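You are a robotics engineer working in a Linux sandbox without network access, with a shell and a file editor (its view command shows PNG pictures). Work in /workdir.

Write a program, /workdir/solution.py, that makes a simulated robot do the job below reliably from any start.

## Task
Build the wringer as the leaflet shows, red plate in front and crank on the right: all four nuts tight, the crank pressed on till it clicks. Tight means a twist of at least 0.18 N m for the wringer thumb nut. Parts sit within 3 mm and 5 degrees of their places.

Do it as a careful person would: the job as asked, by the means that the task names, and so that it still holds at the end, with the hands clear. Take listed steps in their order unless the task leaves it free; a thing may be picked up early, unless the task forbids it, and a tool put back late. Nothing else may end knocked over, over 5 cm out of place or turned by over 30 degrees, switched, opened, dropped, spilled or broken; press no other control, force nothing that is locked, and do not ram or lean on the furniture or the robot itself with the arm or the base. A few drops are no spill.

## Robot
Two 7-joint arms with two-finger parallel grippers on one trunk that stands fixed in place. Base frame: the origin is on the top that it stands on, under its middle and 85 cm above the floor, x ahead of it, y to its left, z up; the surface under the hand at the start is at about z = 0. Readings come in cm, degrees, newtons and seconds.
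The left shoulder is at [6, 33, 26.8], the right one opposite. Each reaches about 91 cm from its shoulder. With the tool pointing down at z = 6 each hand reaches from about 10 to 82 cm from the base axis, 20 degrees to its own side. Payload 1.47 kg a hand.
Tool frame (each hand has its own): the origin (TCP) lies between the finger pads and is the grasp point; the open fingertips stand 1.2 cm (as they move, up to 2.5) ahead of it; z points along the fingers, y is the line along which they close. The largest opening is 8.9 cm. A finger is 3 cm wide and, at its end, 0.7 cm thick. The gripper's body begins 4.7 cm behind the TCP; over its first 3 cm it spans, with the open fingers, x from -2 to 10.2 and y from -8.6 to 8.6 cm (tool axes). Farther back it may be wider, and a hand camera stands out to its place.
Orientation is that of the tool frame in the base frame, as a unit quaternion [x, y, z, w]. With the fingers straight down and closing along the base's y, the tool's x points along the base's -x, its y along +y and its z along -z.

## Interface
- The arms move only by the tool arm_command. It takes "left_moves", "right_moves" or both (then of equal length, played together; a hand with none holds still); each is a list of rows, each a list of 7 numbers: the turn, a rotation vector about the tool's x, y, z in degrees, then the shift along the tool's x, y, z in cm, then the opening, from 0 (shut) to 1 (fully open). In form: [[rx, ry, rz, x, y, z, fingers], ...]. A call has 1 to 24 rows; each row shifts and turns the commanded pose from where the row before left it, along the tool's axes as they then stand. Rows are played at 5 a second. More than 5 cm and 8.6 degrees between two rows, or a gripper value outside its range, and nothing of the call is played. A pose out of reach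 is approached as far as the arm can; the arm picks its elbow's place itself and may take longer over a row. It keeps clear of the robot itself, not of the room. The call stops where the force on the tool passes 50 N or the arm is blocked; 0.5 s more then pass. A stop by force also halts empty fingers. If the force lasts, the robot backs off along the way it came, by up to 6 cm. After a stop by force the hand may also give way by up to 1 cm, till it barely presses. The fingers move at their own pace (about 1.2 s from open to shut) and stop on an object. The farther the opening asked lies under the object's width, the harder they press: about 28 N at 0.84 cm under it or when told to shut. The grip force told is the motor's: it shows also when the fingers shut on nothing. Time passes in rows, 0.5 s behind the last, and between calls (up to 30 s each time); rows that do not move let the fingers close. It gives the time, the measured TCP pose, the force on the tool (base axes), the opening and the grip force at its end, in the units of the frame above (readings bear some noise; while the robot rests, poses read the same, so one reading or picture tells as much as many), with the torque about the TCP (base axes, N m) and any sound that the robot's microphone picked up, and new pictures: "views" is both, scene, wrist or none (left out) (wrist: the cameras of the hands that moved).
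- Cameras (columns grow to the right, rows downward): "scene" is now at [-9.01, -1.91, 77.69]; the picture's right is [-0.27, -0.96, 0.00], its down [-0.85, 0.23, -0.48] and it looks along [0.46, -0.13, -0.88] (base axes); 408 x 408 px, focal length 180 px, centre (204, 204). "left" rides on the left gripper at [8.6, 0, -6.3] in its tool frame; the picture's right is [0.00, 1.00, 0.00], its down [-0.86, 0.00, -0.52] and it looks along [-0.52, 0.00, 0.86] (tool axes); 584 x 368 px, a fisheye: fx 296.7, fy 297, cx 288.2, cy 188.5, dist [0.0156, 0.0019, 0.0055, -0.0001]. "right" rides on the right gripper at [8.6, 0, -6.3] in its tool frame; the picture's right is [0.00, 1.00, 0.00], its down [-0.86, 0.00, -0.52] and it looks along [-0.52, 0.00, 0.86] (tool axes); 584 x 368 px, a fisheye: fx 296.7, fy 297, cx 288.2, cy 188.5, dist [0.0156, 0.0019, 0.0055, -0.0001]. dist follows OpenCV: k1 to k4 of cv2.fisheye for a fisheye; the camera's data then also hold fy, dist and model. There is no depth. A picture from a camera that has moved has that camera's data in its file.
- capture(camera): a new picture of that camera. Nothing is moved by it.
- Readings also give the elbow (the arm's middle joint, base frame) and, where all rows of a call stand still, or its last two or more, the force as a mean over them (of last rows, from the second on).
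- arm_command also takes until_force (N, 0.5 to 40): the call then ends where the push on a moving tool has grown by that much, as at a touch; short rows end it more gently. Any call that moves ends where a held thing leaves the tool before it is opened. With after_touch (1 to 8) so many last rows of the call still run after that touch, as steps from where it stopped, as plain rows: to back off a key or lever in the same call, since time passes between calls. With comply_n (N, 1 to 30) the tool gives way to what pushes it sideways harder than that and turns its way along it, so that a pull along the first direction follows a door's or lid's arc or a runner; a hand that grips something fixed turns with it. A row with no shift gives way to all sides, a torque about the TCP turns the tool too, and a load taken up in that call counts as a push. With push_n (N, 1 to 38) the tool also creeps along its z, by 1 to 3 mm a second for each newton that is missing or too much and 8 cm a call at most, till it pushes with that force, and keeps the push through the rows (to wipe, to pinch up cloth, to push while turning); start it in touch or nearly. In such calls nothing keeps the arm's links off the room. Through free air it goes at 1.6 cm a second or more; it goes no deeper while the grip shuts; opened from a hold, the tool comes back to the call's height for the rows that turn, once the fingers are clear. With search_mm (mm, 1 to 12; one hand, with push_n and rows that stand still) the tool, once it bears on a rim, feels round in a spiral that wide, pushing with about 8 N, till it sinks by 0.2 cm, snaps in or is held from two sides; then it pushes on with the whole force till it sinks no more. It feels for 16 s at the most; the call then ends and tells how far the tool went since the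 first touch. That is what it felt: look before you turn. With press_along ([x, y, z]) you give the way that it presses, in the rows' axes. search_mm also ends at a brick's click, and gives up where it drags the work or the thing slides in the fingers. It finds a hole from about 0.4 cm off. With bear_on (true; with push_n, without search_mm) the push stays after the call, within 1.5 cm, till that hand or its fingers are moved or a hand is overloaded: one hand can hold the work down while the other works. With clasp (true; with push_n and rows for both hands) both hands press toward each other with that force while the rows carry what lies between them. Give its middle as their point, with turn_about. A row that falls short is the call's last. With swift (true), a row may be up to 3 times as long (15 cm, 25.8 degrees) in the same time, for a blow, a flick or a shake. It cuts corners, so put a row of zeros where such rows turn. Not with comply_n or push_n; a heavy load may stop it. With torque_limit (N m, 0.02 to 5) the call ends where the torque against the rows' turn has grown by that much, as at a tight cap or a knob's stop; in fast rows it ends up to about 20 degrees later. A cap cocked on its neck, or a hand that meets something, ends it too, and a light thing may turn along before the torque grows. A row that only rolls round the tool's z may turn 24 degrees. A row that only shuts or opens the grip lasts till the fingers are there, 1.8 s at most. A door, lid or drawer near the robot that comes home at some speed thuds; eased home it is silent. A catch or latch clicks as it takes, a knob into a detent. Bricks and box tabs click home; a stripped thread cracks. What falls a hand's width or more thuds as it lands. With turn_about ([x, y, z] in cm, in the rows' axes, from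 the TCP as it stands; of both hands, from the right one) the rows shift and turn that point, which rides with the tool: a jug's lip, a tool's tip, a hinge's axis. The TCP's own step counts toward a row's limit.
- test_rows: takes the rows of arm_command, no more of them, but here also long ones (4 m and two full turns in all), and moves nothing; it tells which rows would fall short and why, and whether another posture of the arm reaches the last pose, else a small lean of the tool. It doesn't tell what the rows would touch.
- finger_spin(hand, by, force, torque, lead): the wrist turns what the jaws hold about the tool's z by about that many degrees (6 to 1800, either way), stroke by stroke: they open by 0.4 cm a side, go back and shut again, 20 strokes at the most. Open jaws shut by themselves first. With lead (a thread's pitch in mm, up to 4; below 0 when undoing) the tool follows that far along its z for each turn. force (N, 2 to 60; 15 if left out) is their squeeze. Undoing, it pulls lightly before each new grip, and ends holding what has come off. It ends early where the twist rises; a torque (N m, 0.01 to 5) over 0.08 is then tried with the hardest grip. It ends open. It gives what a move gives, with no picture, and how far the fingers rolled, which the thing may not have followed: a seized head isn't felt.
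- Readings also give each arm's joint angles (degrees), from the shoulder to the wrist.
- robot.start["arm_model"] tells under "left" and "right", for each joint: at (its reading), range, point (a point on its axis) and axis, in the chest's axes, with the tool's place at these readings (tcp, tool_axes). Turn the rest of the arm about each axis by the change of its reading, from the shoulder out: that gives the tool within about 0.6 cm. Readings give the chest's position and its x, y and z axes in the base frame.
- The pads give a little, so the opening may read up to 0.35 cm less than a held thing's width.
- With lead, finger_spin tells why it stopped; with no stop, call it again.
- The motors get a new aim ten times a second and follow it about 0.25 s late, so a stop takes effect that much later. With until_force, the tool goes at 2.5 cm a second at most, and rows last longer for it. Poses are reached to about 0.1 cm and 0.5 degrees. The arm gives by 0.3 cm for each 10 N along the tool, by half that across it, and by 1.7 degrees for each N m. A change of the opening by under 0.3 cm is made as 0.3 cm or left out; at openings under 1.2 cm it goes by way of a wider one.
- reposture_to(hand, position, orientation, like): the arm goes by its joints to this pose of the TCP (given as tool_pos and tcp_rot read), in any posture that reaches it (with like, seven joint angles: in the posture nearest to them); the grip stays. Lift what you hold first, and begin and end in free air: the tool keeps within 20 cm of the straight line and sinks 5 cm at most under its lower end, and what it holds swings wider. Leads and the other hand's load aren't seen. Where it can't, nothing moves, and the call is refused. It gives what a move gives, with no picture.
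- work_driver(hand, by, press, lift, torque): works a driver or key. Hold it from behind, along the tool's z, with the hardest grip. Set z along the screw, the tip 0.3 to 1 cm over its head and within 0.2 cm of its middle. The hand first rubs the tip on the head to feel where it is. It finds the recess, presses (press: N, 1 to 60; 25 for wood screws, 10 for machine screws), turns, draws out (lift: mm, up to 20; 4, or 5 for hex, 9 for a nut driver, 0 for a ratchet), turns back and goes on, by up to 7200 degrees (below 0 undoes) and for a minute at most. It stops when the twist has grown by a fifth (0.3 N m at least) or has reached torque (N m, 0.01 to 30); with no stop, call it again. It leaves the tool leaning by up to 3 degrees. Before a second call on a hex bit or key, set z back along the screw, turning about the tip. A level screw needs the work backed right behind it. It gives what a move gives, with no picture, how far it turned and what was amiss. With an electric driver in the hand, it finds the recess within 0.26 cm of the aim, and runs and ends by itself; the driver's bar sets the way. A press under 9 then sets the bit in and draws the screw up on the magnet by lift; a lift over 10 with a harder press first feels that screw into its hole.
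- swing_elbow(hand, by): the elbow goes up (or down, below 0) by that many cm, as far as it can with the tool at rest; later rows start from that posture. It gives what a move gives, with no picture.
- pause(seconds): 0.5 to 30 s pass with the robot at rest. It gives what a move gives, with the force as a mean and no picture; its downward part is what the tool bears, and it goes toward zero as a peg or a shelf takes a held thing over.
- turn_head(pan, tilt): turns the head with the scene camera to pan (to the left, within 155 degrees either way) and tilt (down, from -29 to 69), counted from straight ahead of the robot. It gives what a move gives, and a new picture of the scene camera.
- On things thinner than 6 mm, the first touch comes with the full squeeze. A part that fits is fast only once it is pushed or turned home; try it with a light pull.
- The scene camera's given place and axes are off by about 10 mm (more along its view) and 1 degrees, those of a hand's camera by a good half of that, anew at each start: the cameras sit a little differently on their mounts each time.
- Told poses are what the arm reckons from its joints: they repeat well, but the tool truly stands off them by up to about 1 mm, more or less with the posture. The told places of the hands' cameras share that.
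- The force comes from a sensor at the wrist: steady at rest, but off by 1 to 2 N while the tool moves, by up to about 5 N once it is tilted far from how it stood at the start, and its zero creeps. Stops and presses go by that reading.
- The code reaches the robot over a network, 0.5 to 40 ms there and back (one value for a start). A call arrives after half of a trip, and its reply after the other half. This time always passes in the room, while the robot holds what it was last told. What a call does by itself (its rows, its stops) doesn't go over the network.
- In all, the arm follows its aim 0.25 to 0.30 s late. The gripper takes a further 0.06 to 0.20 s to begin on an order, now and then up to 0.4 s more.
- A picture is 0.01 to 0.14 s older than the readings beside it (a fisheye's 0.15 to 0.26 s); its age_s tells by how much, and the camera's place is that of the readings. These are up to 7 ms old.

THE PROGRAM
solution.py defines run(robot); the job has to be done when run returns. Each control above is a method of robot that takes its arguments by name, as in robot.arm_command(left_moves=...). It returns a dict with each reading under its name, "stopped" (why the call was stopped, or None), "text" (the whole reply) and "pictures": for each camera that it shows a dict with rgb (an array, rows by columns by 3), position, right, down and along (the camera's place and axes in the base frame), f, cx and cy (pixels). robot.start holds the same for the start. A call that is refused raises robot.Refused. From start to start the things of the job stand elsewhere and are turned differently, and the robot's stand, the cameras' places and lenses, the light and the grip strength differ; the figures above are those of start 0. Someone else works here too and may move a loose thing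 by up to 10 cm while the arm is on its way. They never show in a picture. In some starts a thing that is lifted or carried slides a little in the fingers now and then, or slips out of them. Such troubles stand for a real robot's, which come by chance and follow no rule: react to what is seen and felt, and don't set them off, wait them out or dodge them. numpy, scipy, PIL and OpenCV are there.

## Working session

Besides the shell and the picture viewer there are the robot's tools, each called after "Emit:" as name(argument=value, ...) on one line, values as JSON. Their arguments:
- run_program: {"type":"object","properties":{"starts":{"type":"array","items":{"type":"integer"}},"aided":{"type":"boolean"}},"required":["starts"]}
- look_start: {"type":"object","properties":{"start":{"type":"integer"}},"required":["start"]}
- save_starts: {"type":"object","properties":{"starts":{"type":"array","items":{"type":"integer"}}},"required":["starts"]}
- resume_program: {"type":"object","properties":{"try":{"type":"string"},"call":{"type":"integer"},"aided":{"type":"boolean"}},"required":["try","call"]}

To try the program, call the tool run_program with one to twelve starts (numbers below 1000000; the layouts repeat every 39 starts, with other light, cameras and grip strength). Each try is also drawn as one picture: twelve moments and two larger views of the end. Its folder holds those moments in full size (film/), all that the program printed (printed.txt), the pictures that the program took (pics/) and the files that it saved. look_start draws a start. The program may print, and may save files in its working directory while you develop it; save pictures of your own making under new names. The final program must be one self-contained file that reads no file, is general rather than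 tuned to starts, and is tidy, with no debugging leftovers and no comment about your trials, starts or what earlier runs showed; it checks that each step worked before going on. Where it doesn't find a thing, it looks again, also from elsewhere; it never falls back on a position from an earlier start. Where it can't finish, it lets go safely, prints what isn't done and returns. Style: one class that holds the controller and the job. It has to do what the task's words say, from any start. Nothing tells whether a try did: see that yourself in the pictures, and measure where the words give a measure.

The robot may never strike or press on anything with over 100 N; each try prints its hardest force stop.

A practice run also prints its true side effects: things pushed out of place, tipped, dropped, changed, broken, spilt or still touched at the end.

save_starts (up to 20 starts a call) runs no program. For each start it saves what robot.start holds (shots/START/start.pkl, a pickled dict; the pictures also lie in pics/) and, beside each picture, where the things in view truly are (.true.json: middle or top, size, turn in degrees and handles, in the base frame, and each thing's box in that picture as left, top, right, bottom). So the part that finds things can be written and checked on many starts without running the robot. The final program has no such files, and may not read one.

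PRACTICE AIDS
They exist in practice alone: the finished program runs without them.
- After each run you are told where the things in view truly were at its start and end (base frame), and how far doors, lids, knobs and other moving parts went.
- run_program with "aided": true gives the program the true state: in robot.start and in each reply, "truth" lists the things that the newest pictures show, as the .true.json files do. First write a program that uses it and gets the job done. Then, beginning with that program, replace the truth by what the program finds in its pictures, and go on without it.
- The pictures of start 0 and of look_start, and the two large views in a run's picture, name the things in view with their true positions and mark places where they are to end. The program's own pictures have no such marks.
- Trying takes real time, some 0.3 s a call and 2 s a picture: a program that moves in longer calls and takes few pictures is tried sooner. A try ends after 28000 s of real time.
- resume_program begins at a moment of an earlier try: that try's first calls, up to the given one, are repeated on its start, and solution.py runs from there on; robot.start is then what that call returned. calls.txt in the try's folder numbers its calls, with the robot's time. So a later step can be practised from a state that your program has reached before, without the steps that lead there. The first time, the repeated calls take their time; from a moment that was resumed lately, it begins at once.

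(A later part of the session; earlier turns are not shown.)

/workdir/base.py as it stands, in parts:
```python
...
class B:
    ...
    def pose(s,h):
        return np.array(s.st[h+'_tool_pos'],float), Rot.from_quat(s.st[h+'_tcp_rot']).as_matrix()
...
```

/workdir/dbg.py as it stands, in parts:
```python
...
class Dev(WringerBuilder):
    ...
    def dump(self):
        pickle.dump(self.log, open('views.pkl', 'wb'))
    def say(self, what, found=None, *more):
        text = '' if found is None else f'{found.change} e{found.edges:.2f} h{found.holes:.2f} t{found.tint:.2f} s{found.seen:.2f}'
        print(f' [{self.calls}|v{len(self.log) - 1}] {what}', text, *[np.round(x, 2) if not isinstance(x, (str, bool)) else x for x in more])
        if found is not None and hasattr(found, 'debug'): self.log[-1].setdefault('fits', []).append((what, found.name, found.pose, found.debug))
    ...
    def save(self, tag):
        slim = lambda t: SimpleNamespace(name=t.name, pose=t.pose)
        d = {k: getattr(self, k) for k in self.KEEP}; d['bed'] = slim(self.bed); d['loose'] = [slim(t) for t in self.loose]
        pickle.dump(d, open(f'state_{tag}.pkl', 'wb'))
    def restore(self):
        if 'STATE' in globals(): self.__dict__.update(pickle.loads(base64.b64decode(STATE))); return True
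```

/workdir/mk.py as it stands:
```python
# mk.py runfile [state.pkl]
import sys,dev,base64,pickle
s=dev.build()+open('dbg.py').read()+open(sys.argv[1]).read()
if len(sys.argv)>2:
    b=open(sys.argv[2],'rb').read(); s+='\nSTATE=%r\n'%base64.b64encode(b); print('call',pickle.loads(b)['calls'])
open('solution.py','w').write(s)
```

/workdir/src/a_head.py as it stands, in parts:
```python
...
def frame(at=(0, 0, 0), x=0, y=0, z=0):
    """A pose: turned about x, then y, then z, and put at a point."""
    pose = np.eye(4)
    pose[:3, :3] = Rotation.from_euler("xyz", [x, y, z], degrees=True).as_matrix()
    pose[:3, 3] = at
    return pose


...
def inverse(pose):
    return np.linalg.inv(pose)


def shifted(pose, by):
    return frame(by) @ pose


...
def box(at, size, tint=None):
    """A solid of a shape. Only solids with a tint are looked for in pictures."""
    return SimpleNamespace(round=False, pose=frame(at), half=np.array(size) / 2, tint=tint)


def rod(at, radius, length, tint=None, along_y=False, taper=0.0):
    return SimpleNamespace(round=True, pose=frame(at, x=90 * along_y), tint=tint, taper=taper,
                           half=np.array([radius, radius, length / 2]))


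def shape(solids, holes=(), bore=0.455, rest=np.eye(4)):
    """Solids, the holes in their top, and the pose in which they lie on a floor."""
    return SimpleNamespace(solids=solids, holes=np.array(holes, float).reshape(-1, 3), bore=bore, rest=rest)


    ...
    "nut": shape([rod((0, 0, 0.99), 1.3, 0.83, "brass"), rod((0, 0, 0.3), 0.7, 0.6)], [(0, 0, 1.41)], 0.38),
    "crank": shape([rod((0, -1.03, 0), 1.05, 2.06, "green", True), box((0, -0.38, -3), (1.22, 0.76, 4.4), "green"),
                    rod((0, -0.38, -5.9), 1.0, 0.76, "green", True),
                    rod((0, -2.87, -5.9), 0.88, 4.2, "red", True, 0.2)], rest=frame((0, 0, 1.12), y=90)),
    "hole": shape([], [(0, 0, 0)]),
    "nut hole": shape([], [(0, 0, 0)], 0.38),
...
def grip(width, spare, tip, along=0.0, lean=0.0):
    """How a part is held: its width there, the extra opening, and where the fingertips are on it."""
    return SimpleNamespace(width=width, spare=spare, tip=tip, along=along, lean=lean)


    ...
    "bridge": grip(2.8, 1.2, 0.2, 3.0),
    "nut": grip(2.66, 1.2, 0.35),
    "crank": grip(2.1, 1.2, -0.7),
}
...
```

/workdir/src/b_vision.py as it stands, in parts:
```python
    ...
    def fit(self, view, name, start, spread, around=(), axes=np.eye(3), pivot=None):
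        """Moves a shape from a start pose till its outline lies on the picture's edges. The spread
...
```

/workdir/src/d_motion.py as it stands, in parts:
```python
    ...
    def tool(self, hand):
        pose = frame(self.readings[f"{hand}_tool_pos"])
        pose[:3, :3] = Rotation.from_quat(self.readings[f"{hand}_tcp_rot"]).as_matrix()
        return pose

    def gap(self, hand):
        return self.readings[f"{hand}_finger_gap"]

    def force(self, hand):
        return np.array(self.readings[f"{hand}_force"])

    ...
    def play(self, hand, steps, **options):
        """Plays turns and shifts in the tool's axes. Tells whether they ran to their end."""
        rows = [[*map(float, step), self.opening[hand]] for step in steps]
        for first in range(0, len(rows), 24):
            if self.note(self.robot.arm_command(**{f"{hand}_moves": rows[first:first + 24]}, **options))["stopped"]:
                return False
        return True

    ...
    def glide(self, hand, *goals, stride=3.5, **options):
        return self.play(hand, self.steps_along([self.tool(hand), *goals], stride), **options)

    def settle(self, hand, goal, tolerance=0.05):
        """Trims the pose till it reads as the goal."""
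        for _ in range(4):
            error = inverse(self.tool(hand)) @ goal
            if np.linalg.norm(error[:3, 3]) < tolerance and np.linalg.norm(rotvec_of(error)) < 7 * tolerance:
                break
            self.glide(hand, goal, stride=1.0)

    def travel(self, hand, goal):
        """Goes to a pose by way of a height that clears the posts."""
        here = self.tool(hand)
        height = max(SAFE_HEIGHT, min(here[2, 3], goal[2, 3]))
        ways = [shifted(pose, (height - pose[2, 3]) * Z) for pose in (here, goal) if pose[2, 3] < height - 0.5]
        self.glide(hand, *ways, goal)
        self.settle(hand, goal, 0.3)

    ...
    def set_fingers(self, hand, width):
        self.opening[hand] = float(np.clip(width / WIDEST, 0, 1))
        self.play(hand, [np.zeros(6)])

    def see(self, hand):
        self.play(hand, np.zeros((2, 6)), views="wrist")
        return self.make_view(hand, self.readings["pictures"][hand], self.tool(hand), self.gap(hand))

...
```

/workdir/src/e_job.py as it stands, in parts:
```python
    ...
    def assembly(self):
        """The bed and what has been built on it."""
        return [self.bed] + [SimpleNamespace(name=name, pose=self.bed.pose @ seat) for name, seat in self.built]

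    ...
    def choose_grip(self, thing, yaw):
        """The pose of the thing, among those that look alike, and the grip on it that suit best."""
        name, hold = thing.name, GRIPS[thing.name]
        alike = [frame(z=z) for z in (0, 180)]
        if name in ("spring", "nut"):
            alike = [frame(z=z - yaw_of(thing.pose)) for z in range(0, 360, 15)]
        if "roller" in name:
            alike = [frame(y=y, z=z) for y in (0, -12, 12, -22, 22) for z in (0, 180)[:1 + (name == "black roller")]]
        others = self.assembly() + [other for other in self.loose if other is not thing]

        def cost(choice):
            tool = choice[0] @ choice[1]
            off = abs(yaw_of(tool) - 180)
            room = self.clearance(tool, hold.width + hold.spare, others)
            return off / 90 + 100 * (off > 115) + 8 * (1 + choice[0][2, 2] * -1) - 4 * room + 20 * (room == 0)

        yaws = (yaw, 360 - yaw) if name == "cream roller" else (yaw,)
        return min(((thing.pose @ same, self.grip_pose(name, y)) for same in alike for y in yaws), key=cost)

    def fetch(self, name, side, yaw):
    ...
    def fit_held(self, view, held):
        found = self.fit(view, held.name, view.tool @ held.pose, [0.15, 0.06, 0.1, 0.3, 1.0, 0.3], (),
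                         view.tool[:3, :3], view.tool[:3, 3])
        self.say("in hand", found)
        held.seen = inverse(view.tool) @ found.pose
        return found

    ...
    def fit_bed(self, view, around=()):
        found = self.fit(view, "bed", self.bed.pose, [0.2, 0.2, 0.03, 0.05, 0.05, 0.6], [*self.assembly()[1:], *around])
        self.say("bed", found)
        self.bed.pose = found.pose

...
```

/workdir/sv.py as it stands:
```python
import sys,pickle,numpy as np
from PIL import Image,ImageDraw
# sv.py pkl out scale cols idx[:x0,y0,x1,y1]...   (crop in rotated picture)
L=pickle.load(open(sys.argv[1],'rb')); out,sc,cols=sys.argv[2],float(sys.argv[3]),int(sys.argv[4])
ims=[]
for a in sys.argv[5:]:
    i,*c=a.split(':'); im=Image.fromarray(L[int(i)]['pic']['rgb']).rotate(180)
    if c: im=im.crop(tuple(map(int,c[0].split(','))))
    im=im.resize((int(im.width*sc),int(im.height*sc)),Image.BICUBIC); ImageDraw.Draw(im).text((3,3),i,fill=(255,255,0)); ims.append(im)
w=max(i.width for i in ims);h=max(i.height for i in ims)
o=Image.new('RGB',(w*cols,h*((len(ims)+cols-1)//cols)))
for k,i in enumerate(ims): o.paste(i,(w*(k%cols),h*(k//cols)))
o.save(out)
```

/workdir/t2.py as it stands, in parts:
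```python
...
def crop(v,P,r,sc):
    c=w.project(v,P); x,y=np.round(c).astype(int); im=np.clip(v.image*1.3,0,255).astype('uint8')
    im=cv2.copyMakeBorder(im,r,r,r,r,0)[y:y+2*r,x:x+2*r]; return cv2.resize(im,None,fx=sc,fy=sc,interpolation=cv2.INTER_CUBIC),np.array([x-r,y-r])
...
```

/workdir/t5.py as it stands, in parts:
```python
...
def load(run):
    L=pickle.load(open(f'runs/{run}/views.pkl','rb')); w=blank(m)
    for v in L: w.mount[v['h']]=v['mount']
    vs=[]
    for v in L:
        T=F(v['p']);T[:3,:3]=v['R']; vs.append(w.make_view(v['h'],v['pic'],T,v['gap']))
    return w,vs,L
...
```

Emit:
resume_program(try="012_start12", call=403)

```text
start 12: the program ran to its end; ended at 889 s after 16 calls; force stops 0; side effects: wr nut11 is still touched; picture: runs/013_start12/film.png
truly, at the start (base frame, cm): wringer bed middle [32.5, -13.3, 7.8], turned -88.0 degrees; bearing block middle [49.0, 25.7, 2.4], turned 0.0 degrees; blue spring middle [31.5, 23.0, 1.5], turned -90.0 degrees; bearing block middle [43.5, 25.7, 2.4], turned 0.0 degrees; blue spring middle [31.5, 28.2, 1.5], turned -90.0 degrees; pressure plate middle [37.7, 25.7, 0.9], turned 0.0 degrees; black roller middle [36.5, 7.5, 2.5], turned -90.0 degrees; bearing block middle [48.5, -57.7, 2.4], turned -1.0 degrees; blue spring middle [31.0, -54.7, 1.5], turned -91.0 degrees; bearing block middle [43.0, -57.6, 2.4], turned -1.0 degrees; blue spring middle [31.0, -59.9, 1.5], turned -91.0 degrees; pressure plate middle [37.2, -57.5, 0.9], turned -1.0 degrees; cream roller middle [37.0, -39.3, 2.5], turned -91.0 degrees; white drip pan middle [42.6, -47.6, 1.0], turned -1.0 degrees; wringer bridge middle [36.5, 15.7, 1.6], turned 0.0 degrees; wringer thumb nut middle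 [25.0, 22.7, 1.1], turned -90.0 degrees
truly, at the end (base frame, cm): wringer bed middle [32.5, -13.3, 7.8], turned -88.0 degrees; bearing block middle [32.2, -1.8, 8.0], turned 92.0 degrees; blue spring middle [29.5, -2.0, 12.0], turned 1.0 degrees; bearing block middle [32.1, -1.8, 4.1], turned 92.0 degrees; blue spring middle [34.8, -1.8, 12.0], turned 2.0 degrees; pressure plate middle [32.2, -1.9, 10.4], turned 92.0 degrees; black roller middle [32.4, -13.2, 5.4], turned -178.0 degrees; bearing block middle [32.9, -24.8, 7.9], turned -88.0 degrees; blue spring middle [35.4, -24.8, 12.0], turned -179.0 degrees; bearing block middle [32.8, -24.9, 4.1], turned -88.0 degrees; blue spring middle [30.2, -24.9, 12.0], turned -179.0 degrees; pressure plate middle [32.8, -24.9, 10.4], turned -88.0 degrees; cream roller middle [32.6, -14.6, 9.3], turned -178.0 degrees; white drip pan middle [32.5, -13.4, 2.7], turned -88.0 degrees; wringer bridge middle [32.6, -13.4, 14.3], turned -88.0 degrees; wringer thumb nut middle [25.0, 22.7, 1.1], turned -90.0 degrees
   [stop] 404 the twist at the wrist rose to the torque asked for
['time: 871.9', 'right_tool_pos: [30.22, -24.95, 16.88]', 'right_tcp_rot: [0.751, -0.661, -0.009, -0.006]', 'right_force: [0.9, 0.7, 0.4]', 'right_mean force: [1.01, 0.64, 0.39]', 'right_wrist_torque: [-0.11, 0.15, 0.01]', 'right_finger_gap: 4.05', 'right_finger_force: 0.1', 'right_joint angles: [-5.4, -44.5, 22.1, 161.4, 18.7, 62.4, 84.5]', 'right_elbow: [-10.79, -29.4, 51.12]', 'fingers rolled: 297.0', 'strokes: 4', 'stopped: the twist at the wrist rose to the torque asked for'] 126.0341010093689
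['stopped', 'text', 'time', 'chest position', 'chest axes', 'head pan, tilt', 'fingers rolled', 'strokes', 'pictures']
0 -1.3 [0.9 0.9 0.6] [-0.08, 0.18, 0.25] 2.48 27.5
1 -3.2 [1.4 0.7 0.6] [-0.08, 0.21, 0.28] 2.52 27.6
2 -5.3 [0.  0.3 1.3] [-0.15, -0.05, 0.29] 2.52 27.6
3 -7.3 [1.2 0.6 0.3] [-0.1, 0.16, 0.34] 2.52 28.2
4 -9.4 [0.7 0.3 0.9] [-0.2, -0.02, 0.36] 2.52 28.0
5 -11.1 [1.3 0.6 0.5] [-0.07, 0.21, 0.36] 2.52 28.0
6 -13.3 [0.5 1.3 0.9] [-0.14, 0.05, 0.42] 2.57 27.7
7 -15.0 [0.7 1.1 0.5] [-0.16, 0.02, 0.43] 2.57 27.3
8 -17.3 [0.7 0.6 1.2] [-0.07, 0.2, 0.26] 2.6 28.2
9 -19.2 [2.2 1.3 0.7] [-0.09, 0.28, 0.25] 2.6 27.9
10 -21.4 [2.1 1.1 0.5] [-0.04, 0.31, 0.25] 2.64 27.9
11 -23.1 [1.4 1.1 0.4] [-0.14, 0.05, 0.34] 2.64 27.7
12 -25.5 [2.5 3.9 0.4] [-0.1, 0.1, 0.27] 2.64 27.8
13 -27.5 [0.9 0.7 0.7] [-0.09, 0.1, 0.33] 2.69 28.1
```

```bash
cd /workdir; for d in runs/008_* runs/009* runs/01*; do echo $d $(stat -c '%y' $d/solution.py | cut -c12-19) $(stat -c '%y' $d/printed.txt | cut -c12-19) $(stat -c '%y' $d/film.png | cut -c12-19) $(tail -n1 $d/calls.txt); done; nproc; free -g; ps aux --sort=-%cpu | head -5
```

```text
runs/008_start1 00:56:10 00:57:42 00:00:00 49 113.9 s arm_command
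runs/008_start10 00:56:27 00:57:51 00:00:00 49 112.0 s arm_command
runs/008_start12 00:56:10 00:58:19 00:00:00 106 125.1 s arm_command
runs/008_start16 00:56:28 00:57:56 00:00:00 50 113.5 s arm_command
runs/008_start19 00:56:28 00:57:52 00:00:00 50 111.8 s arm_command
runs/008_start2 00:56:10 00:57:40 00:00:00 49 113.6 s arm_command
runs/008_start21 00:56:10 00:57:38 00:00:00 49 111.0 s arm_command
runs/008_start30 00:56:28 00:58:27 00:00:00 94 117.6 s arm_command
runs/009_start12 01:07:47 01:10:44 00:00:00 75 174.5 s arm_command
runs/010_start12 01:11:43 01:23:49 00:00:00 356 647.4 s arm_command
runs/011_start12 01:27:14 01:40:04 00:00:00 378 672.9 s arm_command
runs/012_start12 01:43:18 01:53:13 00:00:00 405 872.7 s arm_command
runs/013_start12 01:56:28 02:09:00 00:00:00 419 889.4 s arm_command
2
               total        used        free      shared  buff/cache   available
Mem:               3           0           3           0           0           3
Swap:              0           0           0
USER       PID %CPU %MEM    VSZ   RSS TTY      STAT START   TIME COMMAND
agent     3025  7.6  0.0   5672  2952 ?        S    02:10   0:00 bash /dev/fd/3
root         1  0.2  0.3  65156 13208 ?        S<Ll 00:18   0:16 /process_api --firecracker-init --addr 0.0.0.0:2024 --max-ws-buffer-size 32768 --block-local-connections --log-vsock-port 5002 --control-vsock-port 5001 --listen-vsock-port 2024 --tcp-readiness-only --auth-required
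root      1775  0.2  0.0      0     0 ?        I    00:47   0:11 [kdamond.0]
```

View /workdir/runs/013_start12/film.png

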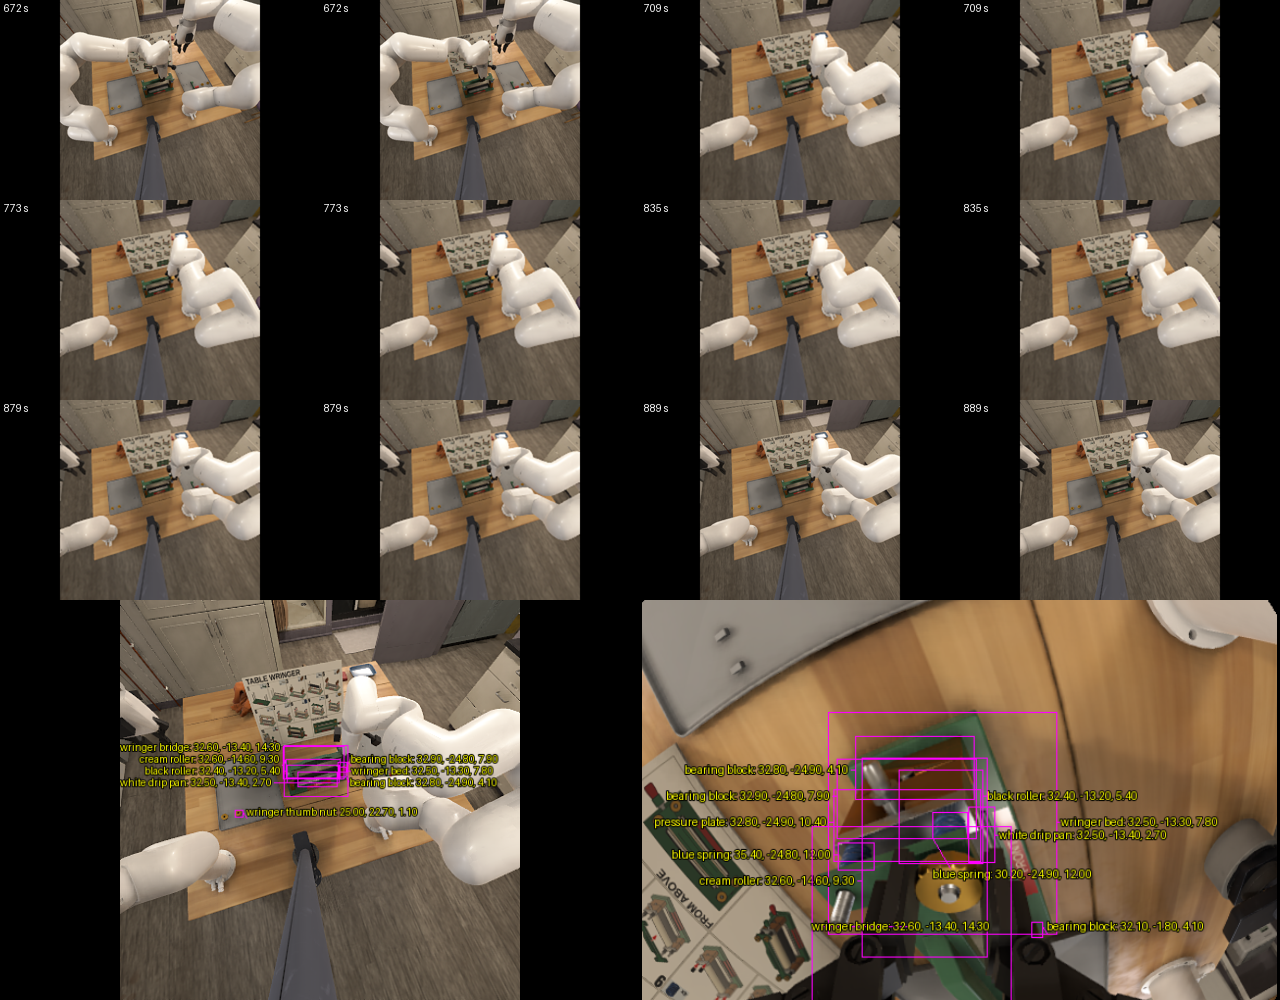

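```bash
cd /workdir && ls runs/013_start12/film runs/004_start1/pics runs/005_start1/pics | head -80; python - <<'EOF'
import json,glob
names=set()
for f in glob.glob('shots/*/pics/*.true.json'):
    for t in json.load(open(f))['things']:
        names.add(t['name'])
        if 'crank' in t['name']: last=t
print(names); print(last if 'last' in dir() else None)
EOF
```

```text
runs/004_start1/pics:
000_left.json
000_left.png
000_right.json
000_right.png
000_scene.json
000_scene.png
003_left.json
003_left.png
006_left.json
006_left.png
008_left.json
008_left.png
010_left.json
010_left.png
014_left.json
014_left.png
016_left.json
016_left.png
018_left.json
018_left.png
021_left.json
021_left.png
023_left.json
023_left.png
027_right.json
027_right.png
029_right.json
029_right.png
031_right.json
031_right.png
034_right.json
034_right.png
037_right.json
037_right.png
040_right.json
040_right.png
042_right.json
042_right.png
044_scene.json
044_scene.png

runs/005_start1/pics:
000_left.json
000_left.png
000_right.json
000_right.png
000_scene.json
000_scene.png
006_left.json
006_left.png
009_left.json
009_left.png
013_left.json
013_left.png
016_left.json
016_left.png
020_left.json
020_left.png
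023_left.json
023_left.png
027_left.json
027_left.png
030_left.json
030_left.png
034_left.json
034_left.png
037_left.json
037_left.png
041_left.json
041_left.png
044_right.json
044_right.png
048_right.json
048_right.png
051_right.json
051_right.png
055_right.json
055_right.png
058_right.json
{'wringer bed', 'black roller', 'cream roller', 'pressure plate', 'white drip pan', 'bearing block', 'wringer bridge', 'wringer thumb nut', 'blue spring'}
None
```

```bash
cd /workdir && python - <<'EOF'
import glob
from PIL import Image, ImageDraw
fs=sorted(glob.glob('runs/004_start1/pics/*.png')+glob.glob('runs/005_start1/pics/*.png')+glob.glob('runs/006_start1/pics/*.png')+glob.glob('runs/007_start1/pics/*.png'))
fs=[f for f in fs if '/000_' not in f]
print(len(fs))
W,H=200,126;cols=9
o=Image.new('RGB',(W*cols,H*((len(fs)+cols-1)//cols)))
for k,f in enumerate(fs):
    im=Image.open(f).resize((W,H)); ImageDraw.Draw(im).text((2,2),f[5:8]+' '+f.split('/')[-1][:-4],fill=(255,255,0)); o.paste(im,(W*(k%cols),H*(k//cols)))
o.save('v/a.png')
EOF
```

```text
101
```

View /workdir/v/a.png

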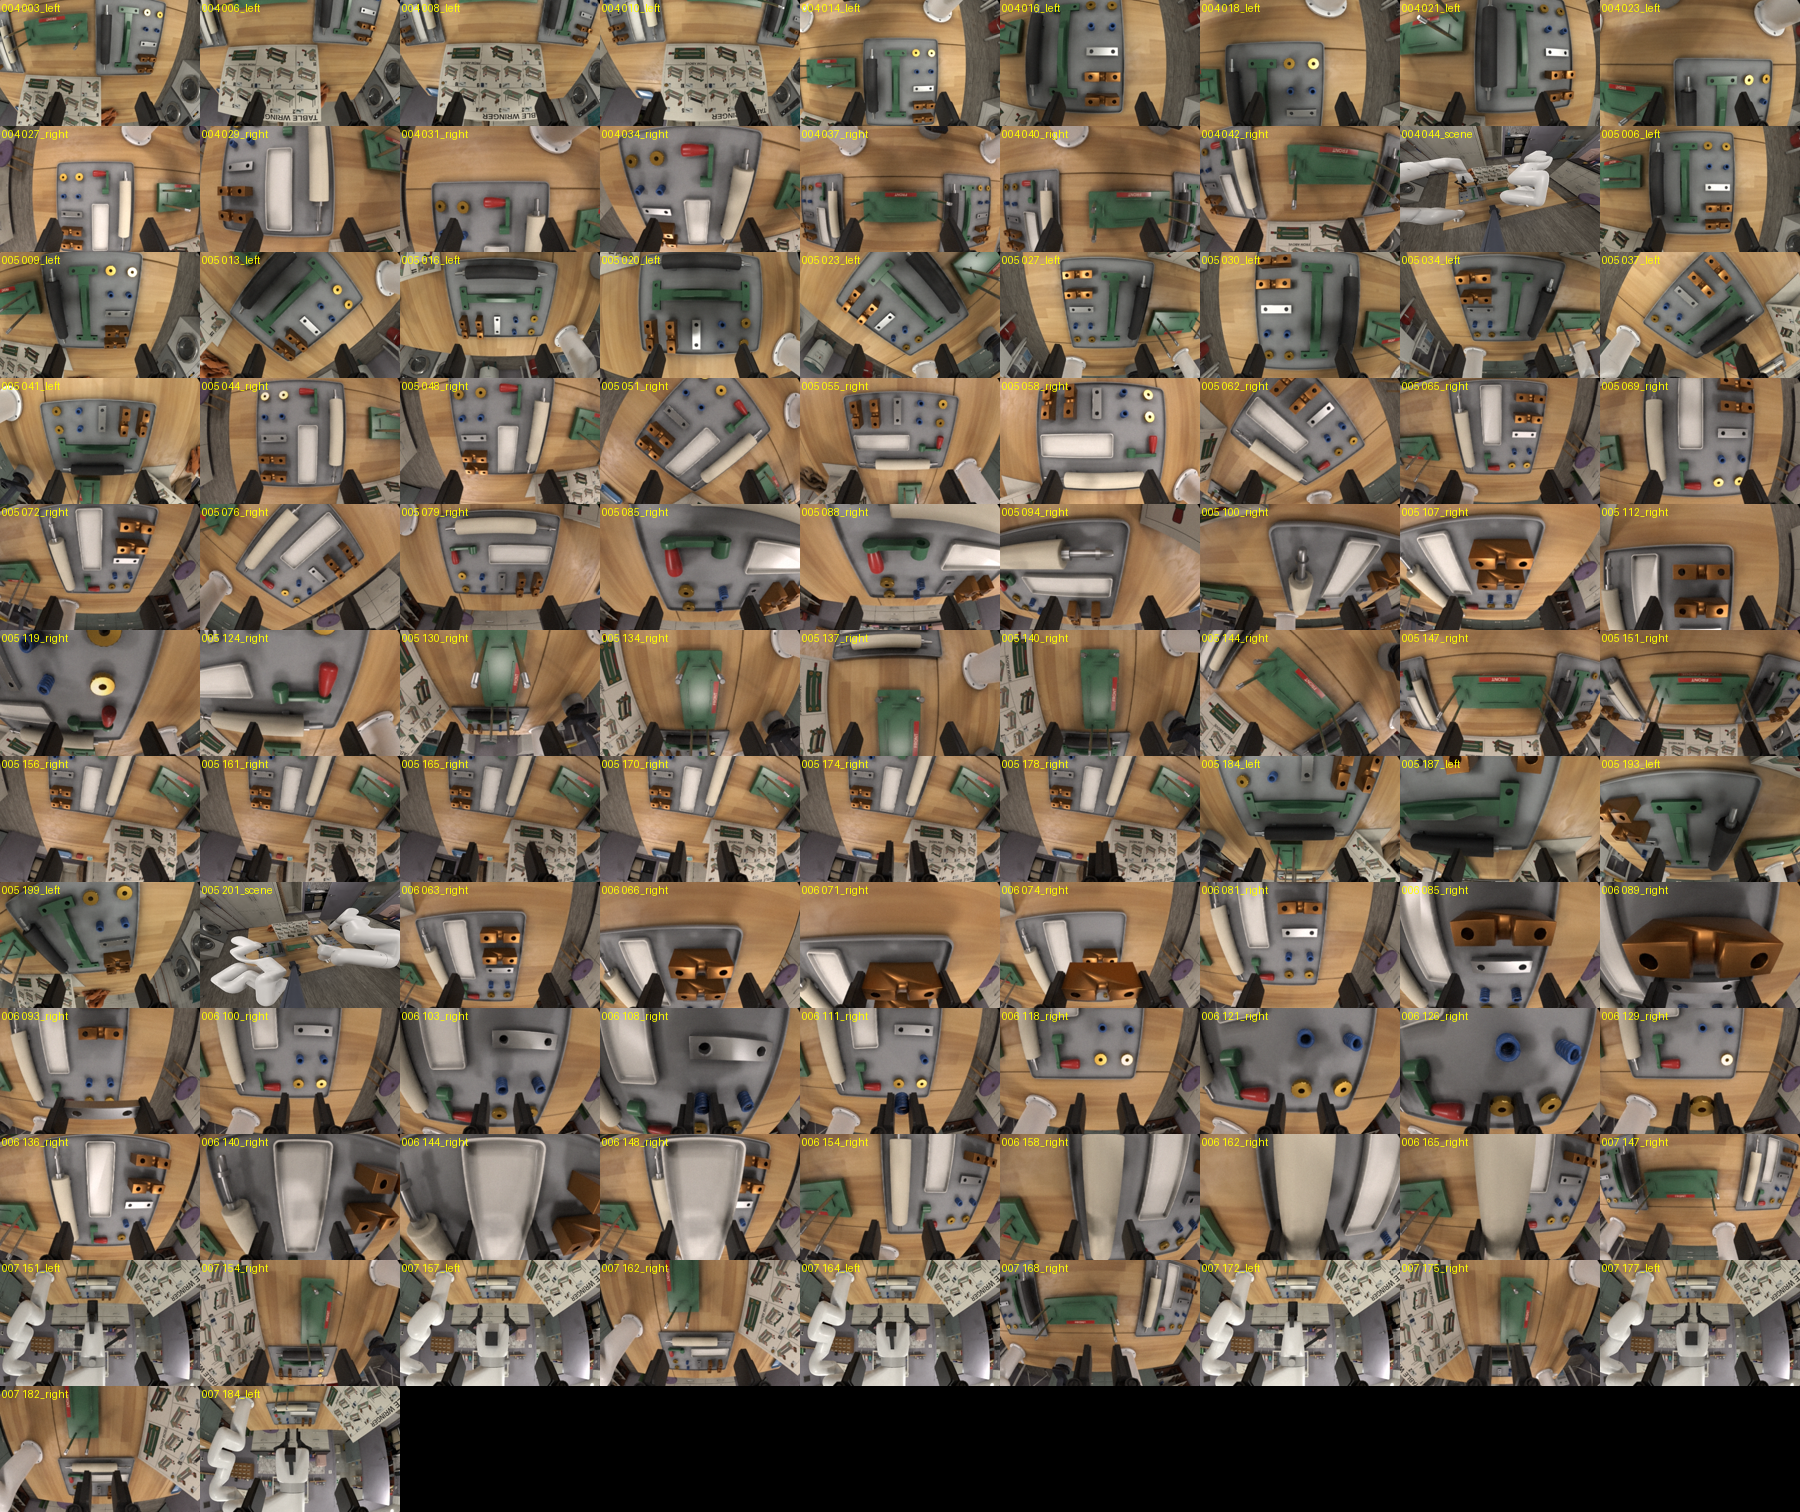

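```bash
cd /workdir && python - <<'EOF'
from PIL import Image
a=Image.open('runs/004_start1/pics/008_left.png').rotate(180).crop((70,0,520,260)).resize((1575,910),Image.BICUBIC)
b=Image.open('runs/005_start1/pics/088_right.png').crop((120,40,440,240)).resize((800,500),Image.BICUBIC)
c=Image.open('runs/005_start1/pics/094_right.png').crop((160,40,440,215)).resize((775,484),Image.BICUBIC)
o=Image.new('RGB',(1575,1410)); o.paste(a,(0,0)); o.paste(b,(0,910)); o.paste(c,(800,910)); o.save('v/a.png')
EOF
```

```text
(no output)
```

View /workdir/v/a.png

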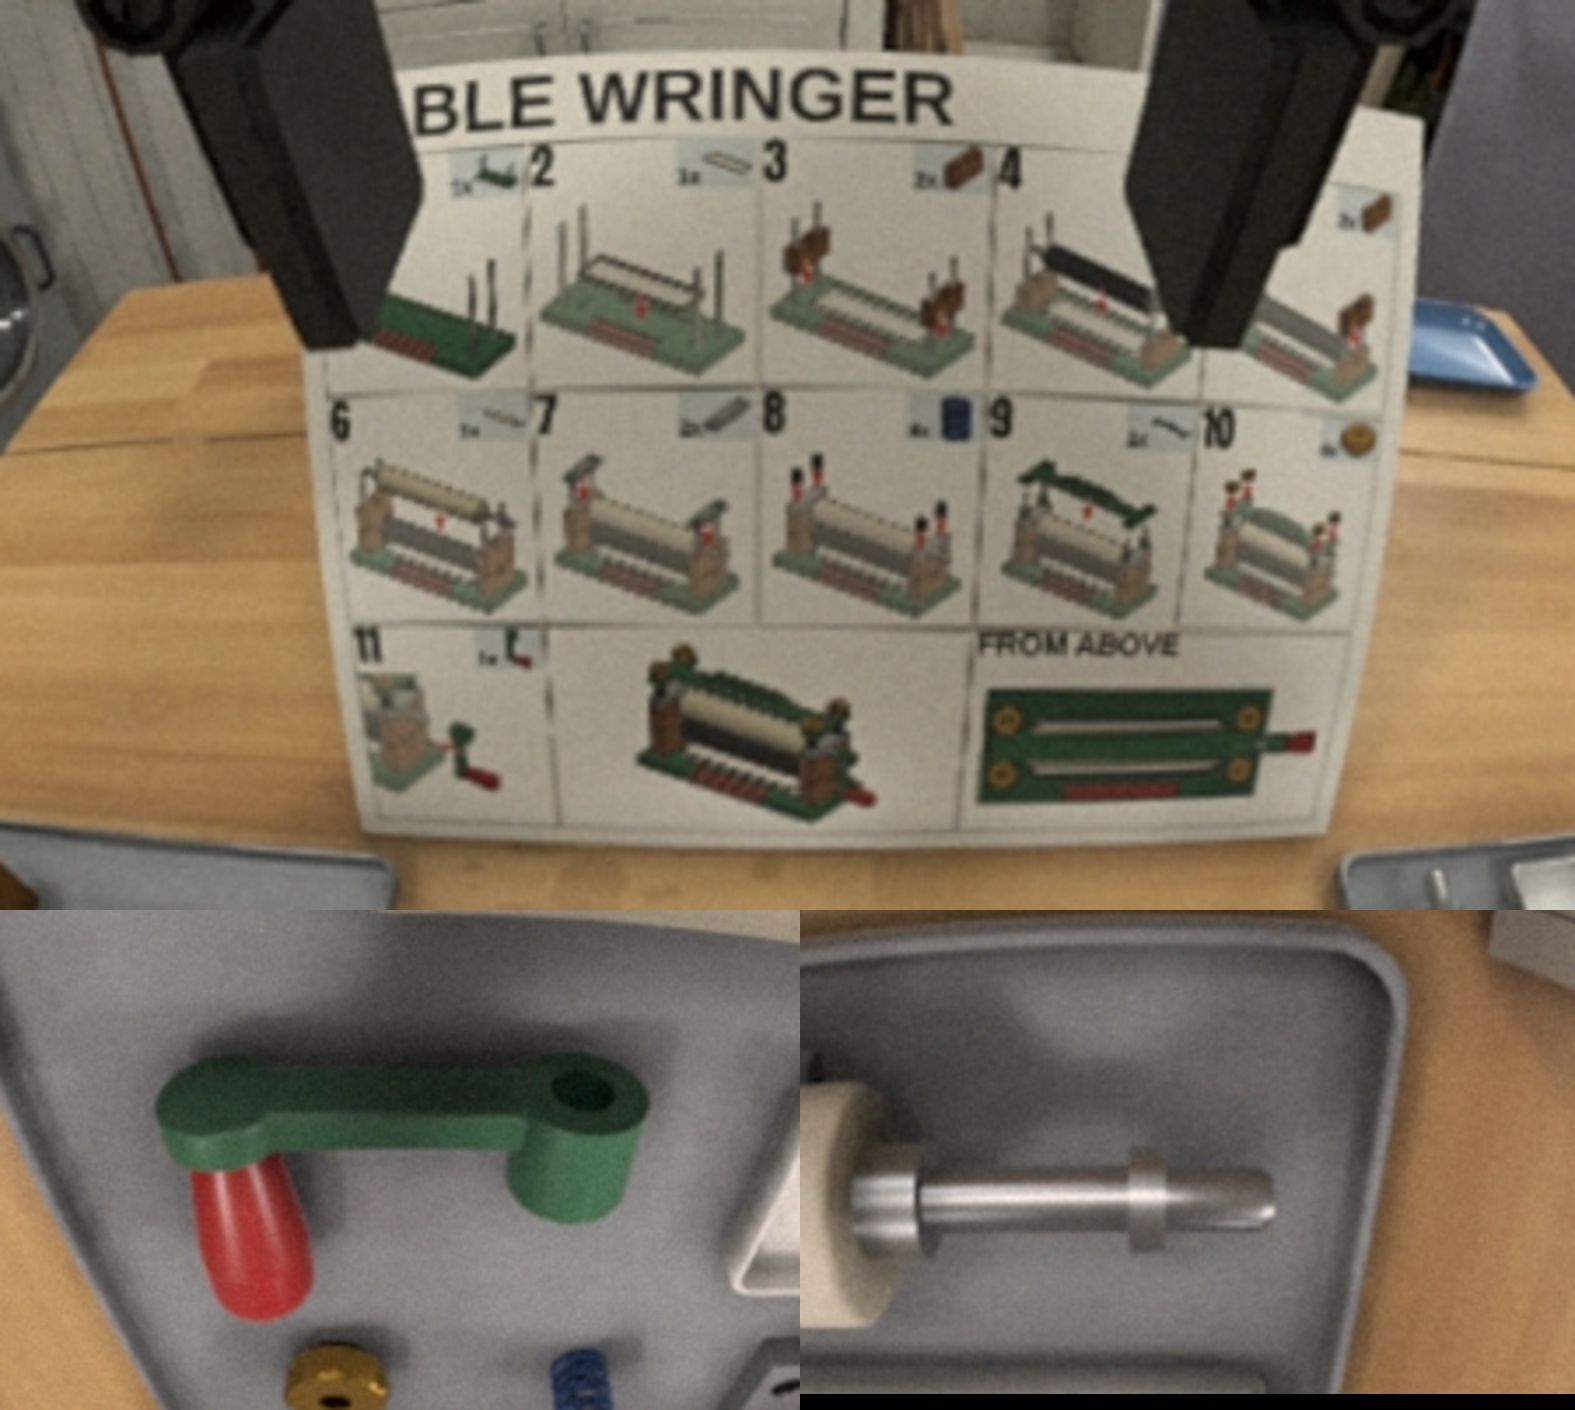

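```bash
cd /workdir && python - <<'EOF'
s=open('src/a_head.py').read()
old=s[s.index('    "crank": shape(['):s.index('    "hole": shape')]
new='''    "crank": shape([rod((0, -1.03, 0), 1.05, 2.06, "green", True), box((-3, -0.38, 0), (4.4, 0.76, 1.22), "green"),
                    rod((-5.9, -0.38, 0), 1.0, 0.76, "green", True),
                    rod((-5.9, -2.87, 0), 0.88, 4.2, "red", True, 0.2)], rest=frame((0, 0, 1.12))),
'''
s=s.replace(old,new).replace('"crank": grip(2.1, 1.2, -0.7)','"crank": grip(2.1, 1.2, -0.65, 2.4)').replace('grip(2.66, 1.2, 0.35)','grip(2.66, 1.2, 0.6)')
open('src/a_head.py','w').write(s)
s=open('src/e_job.py').read()
s=s.replace('''        if "roller" in name:''','''        if name == "crank":
            alike = alike[:1]
        if "roller" in name:''')
open('src/e_job.py','w').write(s)
EOF
cat > x3.py <<'EOF'
def run(robot):
    w = Dev(robot); w.restore(); w.calls = 378; h = 'left'; w.opening[h] = 0
    try:
        w.set_fingers(h, 4.0)
        w.glide(h, shifted(w.tool(h), 6 * Z))
        w.built.append(('bridge', frame((0, 0, 13.1))))
        for t in w.loose:
            if t.name == 'crank': t.pose = t.pose @ frame(y=-90)
        held = w.fetch('crank', -1, 90); h = held.hand
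        seat = frame((0, -13.9, 9.3))
        at = lambda out, up=0: w.bed.pose @ frame((0, -out, up)) @ seat @ inverse(held.seen)
        w.travel(h, at(3.5, 4)); v = w.see(h); w.fit_bed(v, [w.fit_held(v, held)])
        w.travel(h, at(3.0)) if 0 else w.glide(h, at(3.0), stride=0.4, until_force=5)
        w.settle(h, at(3.0)); v = w.see(h); f = w.fit_held(v, held); w.fit_bed(v, [f])
        w.say('roller', w.fit(v, 'cream roller', w.bed.pose @ frame((0, 0, 9.3)), [.1, .15, .1, .1, .01, .1], [f] + [t for t in w.assembly() if t.name != 'cream roller']))
        w.settle(h, at(2.0)); f0 = w.force(h); goal = at(0)
        for k in range(34):
            w.play(h, [[0,0,0,-0.1,0,0], np.zeros(6), np.zeros(6)])
            F = w.bed.pose[:3, :3].T @ (w.force(h) - f0)
            print(k, w.bed.pose[:3, :3].T @ (w.tool(h)[:3, 3] - goal[:3, 3]), F, w.readings[h + '_wrist_torque'], w.gap(h))
            if F[1] < -38: break
        v = w.see(h); w.fit_bed(v, [w.fit_held(v, held)])
        print([l for l in w.readings['text'].split('\n') if not l.startswith(('left', 'chest', 'head'))])
        w.play(h, [[0,0,0,0.4,0,0], np.zeros(6), np.zeros(6)]); print(w.force(h) - f0)
        w.set_fingers(h, 3.3); w.see(h)
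        w.glide(h, shifted(w.tool(h), 5 * Z)); w.see(h)
    except Unfinished: pass
    finally:
        w.dump()
EOF
python mk.py x3.py runs/010_start12/state_13.pkl
```

```text
call 334
```

Emit:
resume_program(try="011_start12", call=378)

```text
start 12: the program ran to its end; ended at 755 s after 65 calls; force stops 0; side effects: none; picture: runs/014_start12/film.png
truly, at the start (base frame, cm): wringer bed middle [32.5, -13.3, 7.8], turned -88.0 degrees; bearing block middle [49.0, 25.7, 2.4], turned 0.0 degrees; blue spring middle [31.5, 23.0, 1.5], turned -90.0 degrees; bearing block middle [43.5, 25.7, 2.4], turned 0.0 degrees; blue spring middle [31.5, 28.2, 1.5], turned -90.0 degrees; pressure plate middle [37.7, 25.7, 0.9], turned 0.0 degrees; black roller middle [36.5, 7.5, 2.5], turned -90.0 degrees; bearing block middle [48.5, -57.7, 2.4], turned -1.0 degrees; blue spring middle [31.0, -54.7, 1.5], turned -91.0 degrees; bearing block middle [43.0, -57.6, 2.4], turned -1.0 degrees; blue spring middle [31.0, -59.9, 1.5], turned -91.0 degrees; pressure plate middle [37.2, -57.5, 0.9], turned -1.0 degrees; cream roller middle [37.0, -39.3, 2.5], turned -91.0 degrees; white drip pan middle [42.6, -47.6, 1.0], turned -1.0 degrees; wringer bridge middle [36.5, 15.7, 1.6], turned 0.0 degrees; wringer thumb nut middle [25.0, 22.7, 1.1], turned -90.0 degrees
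truly, at the end (base frame, cm): wringer bed middle [32.5, -13.3, 7.8], turned -88.0 degrees; bearing block middle [32.2, -1.8, 8.0], turned 92.0 degrees; blue spring middle [29.5, -1.9, 12.0], turned 1.0 degrees; bearing block middle [32.1, -1.8, 4.1], turned 92.0 degrees; blue spring middle [34.8, -1.8, 12.0], turned 2.0 degrees; pressure plate middle [32.2, -1.9, 10.4], turned 92.0 degrees; black roller middle [32.4, -13.2, 5.4], turned -178.0 degrees; bearing block middle [32.9, -24.8, 8.0], turned -88.0 degrees; blue spring middle [35.4, -24.8, 12.0], turned -179.0 degrees; bearing block middle [32.8, -24.9, 4.1], turned -88.0 degrees; blue spring middle [30.2, -24.9, 12.0], turned -178.0 degrees; pressure plate middle [32.8, -24.9, 10.4], turned -88.0 degrees; cream roller middle [32.7, -14.6, 9.3], turned -178.0 degrees; white drip pan middle [32.5, -13.4, 2.7], turned -88.0 degrees; wringer bridge middle [32.6, -13.3, 14.3], turned -88.0 degrees; wringer thumb nut middle [25.0, 22.7, 1.1], turned -90.0 degrees
-0.06 -1.43 -0.01] [-0.21 -0.39  0.1 ] [-0.03, 0.18, 0.0] 0.0
6 [-0.01 -1.36 -0.02] [-0.01 -0.4   0.3 ] [-0.03, 0.22, 0.0] 0.0
7 [-0.01 -1.25 -0.03] [-0.01 -0.2   0.1 ] [-0.05, 0.22, 0.0] 0.0
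8 [-0.07 -1.11 -0.02] [-0.01 -0.3   0.1 ] [-0.05, 0.21, 0.0] 0.0
9 [-0.02 -1.02 -0.02] [-0.11 -0.4   0.  ] [-0.04, 0.2, 0.0] 0.0
10 [-0.01 -0.89 -0.01] [-0.1 -0.1  0. ] [-0.07, 0.2, 0.01] 0.0
11 [ 0.02 -0.83 -0.03] [-0.  -0.1  0. ] [-0.08, 0.22, 0.01] 0.0
12 [-0.05 -0.68 -0.02] [-0.1 -0.1 -0.1] [-0.07, 0.19, 0.0] 0.0
13 [-0.01 -0.61  0.09] [-0.21 -0.29  0.1 ] [-0.05, 0.18, 0.0] 0.0
14 [ 0.02 -0.5   0.08] [-0.1 -0.1  0. ] [-0.08, 0.2, 0.0] 0.0
15 [-0.05 -0.36  0.07] [-0.21 -0.19  0.1 ] [-0.07, 0.18, -0.01] 0.0
16 [ 0.   -0.28  0.07] [-0.11 -0.2   0.  ] [-0.07, 0.2, 0.0] 0.0
17 [ 0.05 -0.17  0.06] [-0.01 -0.2   0.2 ] [-0.06, 0.22, 0.01] 0.0
18 [-0.06 -0.05  0.05] [-0.11 -0.2   0.1 ] [-0.05, 0.21, 0.01] 0.0
19 [-0.06 -0.04  0.06] [-0.2  -0.09  0.1 ] [-0.08, 0.18, 0.01] 0.0
20 [0.   0.05 0.03] [-0.11 -0.2   0.1 ] [-0.06, 0.2, 0.0] 0.0
21 [0.03 0.14 0.05] [-0.2  -0.09 -0.  ] [-0.08, 0.19, 0.0] 0.0
22 [-0.05  0.29  0.04] [-0.2  -0.09 -0.2 ] [-0.07, 0.19, 0.0] 0.0
23 [0.02 0.41 0.02] [-0.21 -0.29  0.  ] [-0.06, 0.18, 0.0] 0.0
24 [0.03 0.51 0.03] [-0.21 -0.39  0.1 ] [-0.03, 0.18, 0.0] 0.0
25 [-0.02  0.63  0.02] [-0.31 -0.29  0.1 ] [-0.05, 0.17, 0.01] 0.0
26 [ 0.01  0.71 -0.01] [-0.31 -0.39  0.2 ] [-0.04, 0.18, 0.0] 0.0
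27 [0.03 0.81 0.01] [-0.31 -0.49  0.2 ] [-0.03, 0.18, 0.01] 0.0
28 [-0.03  0.96  0.  ] [-0.21 -0.29  0.2 ] [-0.06, 0.19, 0.01] 0.0
29 [ 0.    1.03 -0.01] [-0.31 -0.19  0.  ] [-0.06, 0.17, 0.0] 0.0
30 [0.03 1.13 0.01] [-0.11 -0.2  -0.1 ] [-0.07, 0.2, 0.0] 0.0
31 [-0.03  1.27 -0.03] [-0.21 -0.29 -0.1 ] [-0.05, 0.19, 0.0] 0.0
32 [-0.03  1.27 -0.02] [-0.31 -0.29  0.  ] [-0.05, 0.18, 0.0] 0.0
33 [-0.    1.35  0.  ] [-0.21 -0.29  0.1 ] [-0.05, 0.19, 0.0] 0.0
 [438|v4] in hand [-0.08  0.   -0.05 -0.03 -0.39  0.02] e0.07 h0.00 t0.00 s0.62
 [438|v4] bed [ 0.01 -0.09 -0.01  0.01 -0.    0.04] e0.78 h0.00 t0.00 s0.20
['time: 749.5', 'right_tool_pos: [32.68, -28.24, 12.96]', 'right_tcp_rot: [0.714, -0.7, 0.005, -0.004]', 'right_force: [1.3, 0.4, 0.5]', 'right_mean force: [1.18, 0.37, 0.49]', 'right_wrist_torque: [-0.07, 0.2, 0.0]', 'right_finger_gap: 0.0', 'right_finger_force: 20.0', 'right_joint angles: [-14.1, -36.4, 26.3, 163.7, 19.6, 50.8, 84.0]', 'right_elbow: [-6.61, -27.41, 53.19]', "right joints allow a turn about the tool's z of: [120.0, -320.0]"]
[-0.3 -0.2 -0.1]
```

```bash
cd /workdir; head -n 16 runs/014_start12/printed.txt; python sv.py runs/014_start12/views.pkl v/a.png 1.0 3 0 1 2 3 4 6
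```

```text
 [384|v0] found [-0.  0.  0. -0. -0.  0.] e0.78 h0.00 t0.84 s1.00 [ 0.05  0.1  -0.  ]
   [stop] 386 stopped in row 17 (right hand): the force on the tool changed by as much as was asked; the commanded pose now lies on the row's line, as far along as the tool got
   [stop] 391 stopped in row 3 (right hand): the force on the tool changed by as much as was asked; the commanded pose now lies on the row's line, as far along as the tool got
   [stop] 392 stopped in row 1 (right hand): the held thing left the tool; the commanded pose is now the measured one
 [394|v1] gripped  right 0.0 0.0 [ 0.  -0.1 -0.5] [-0.06  0.2  -0.01]
 [394|v1] in hand [-0.06 -0.01  0.    0.02 -0.16  0.02] e0.09 h0.00 t0.00 s0.62
 [396|v2] in hand [-0.05  0.01 -0.03 -0.05  0.24  0.03] e0.11 h0.00 t0.00 s0.62
 [396|v2] bed [ 0.12  0.25 -0.    0.    0.    0.22] e0.97 h0.00 t0.00 s0.18
 [399|v3] in hand [ 0.06 -0.11  0.19  0.36 -0.07 -0.06] e0.13 h0.00 t0.00 s0.61
 [399|v3] bed [ 0.01  0.08  0.   -0.    0.    0.01] e0.92 h0.00 t0.00 s0.14
 [399|v3] roller [0. 0. 0. 0. 0. 0.] e0.00 h0.00 t0.00 s0.00
0 [ 0.02 -1.88  0.01] [-0.1 -0.1  0.1] [-0.07, 0.2, 0.0] 0.0
1 [ 0.04 -1.79  0.02] [-0.11 -0.2   0.1 ] [-0.06, 0.2, 0.0] 0.0
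2 [-0.02 -1.66  0.01] [-0.21 -0.19  0.1 ] [-0.05, 0.19, 0.0] 0.0
3 [ 0.   -1.56 -0.01] [-0.21 -0.29  0.2 ] [-0.04, 0.18, 0.0] 0.0
4 [-0.01 -1.56 -0.01] [-0.21 -0.29  0.2 ] [-0.04, 0.19, 0.0] 0.0
```

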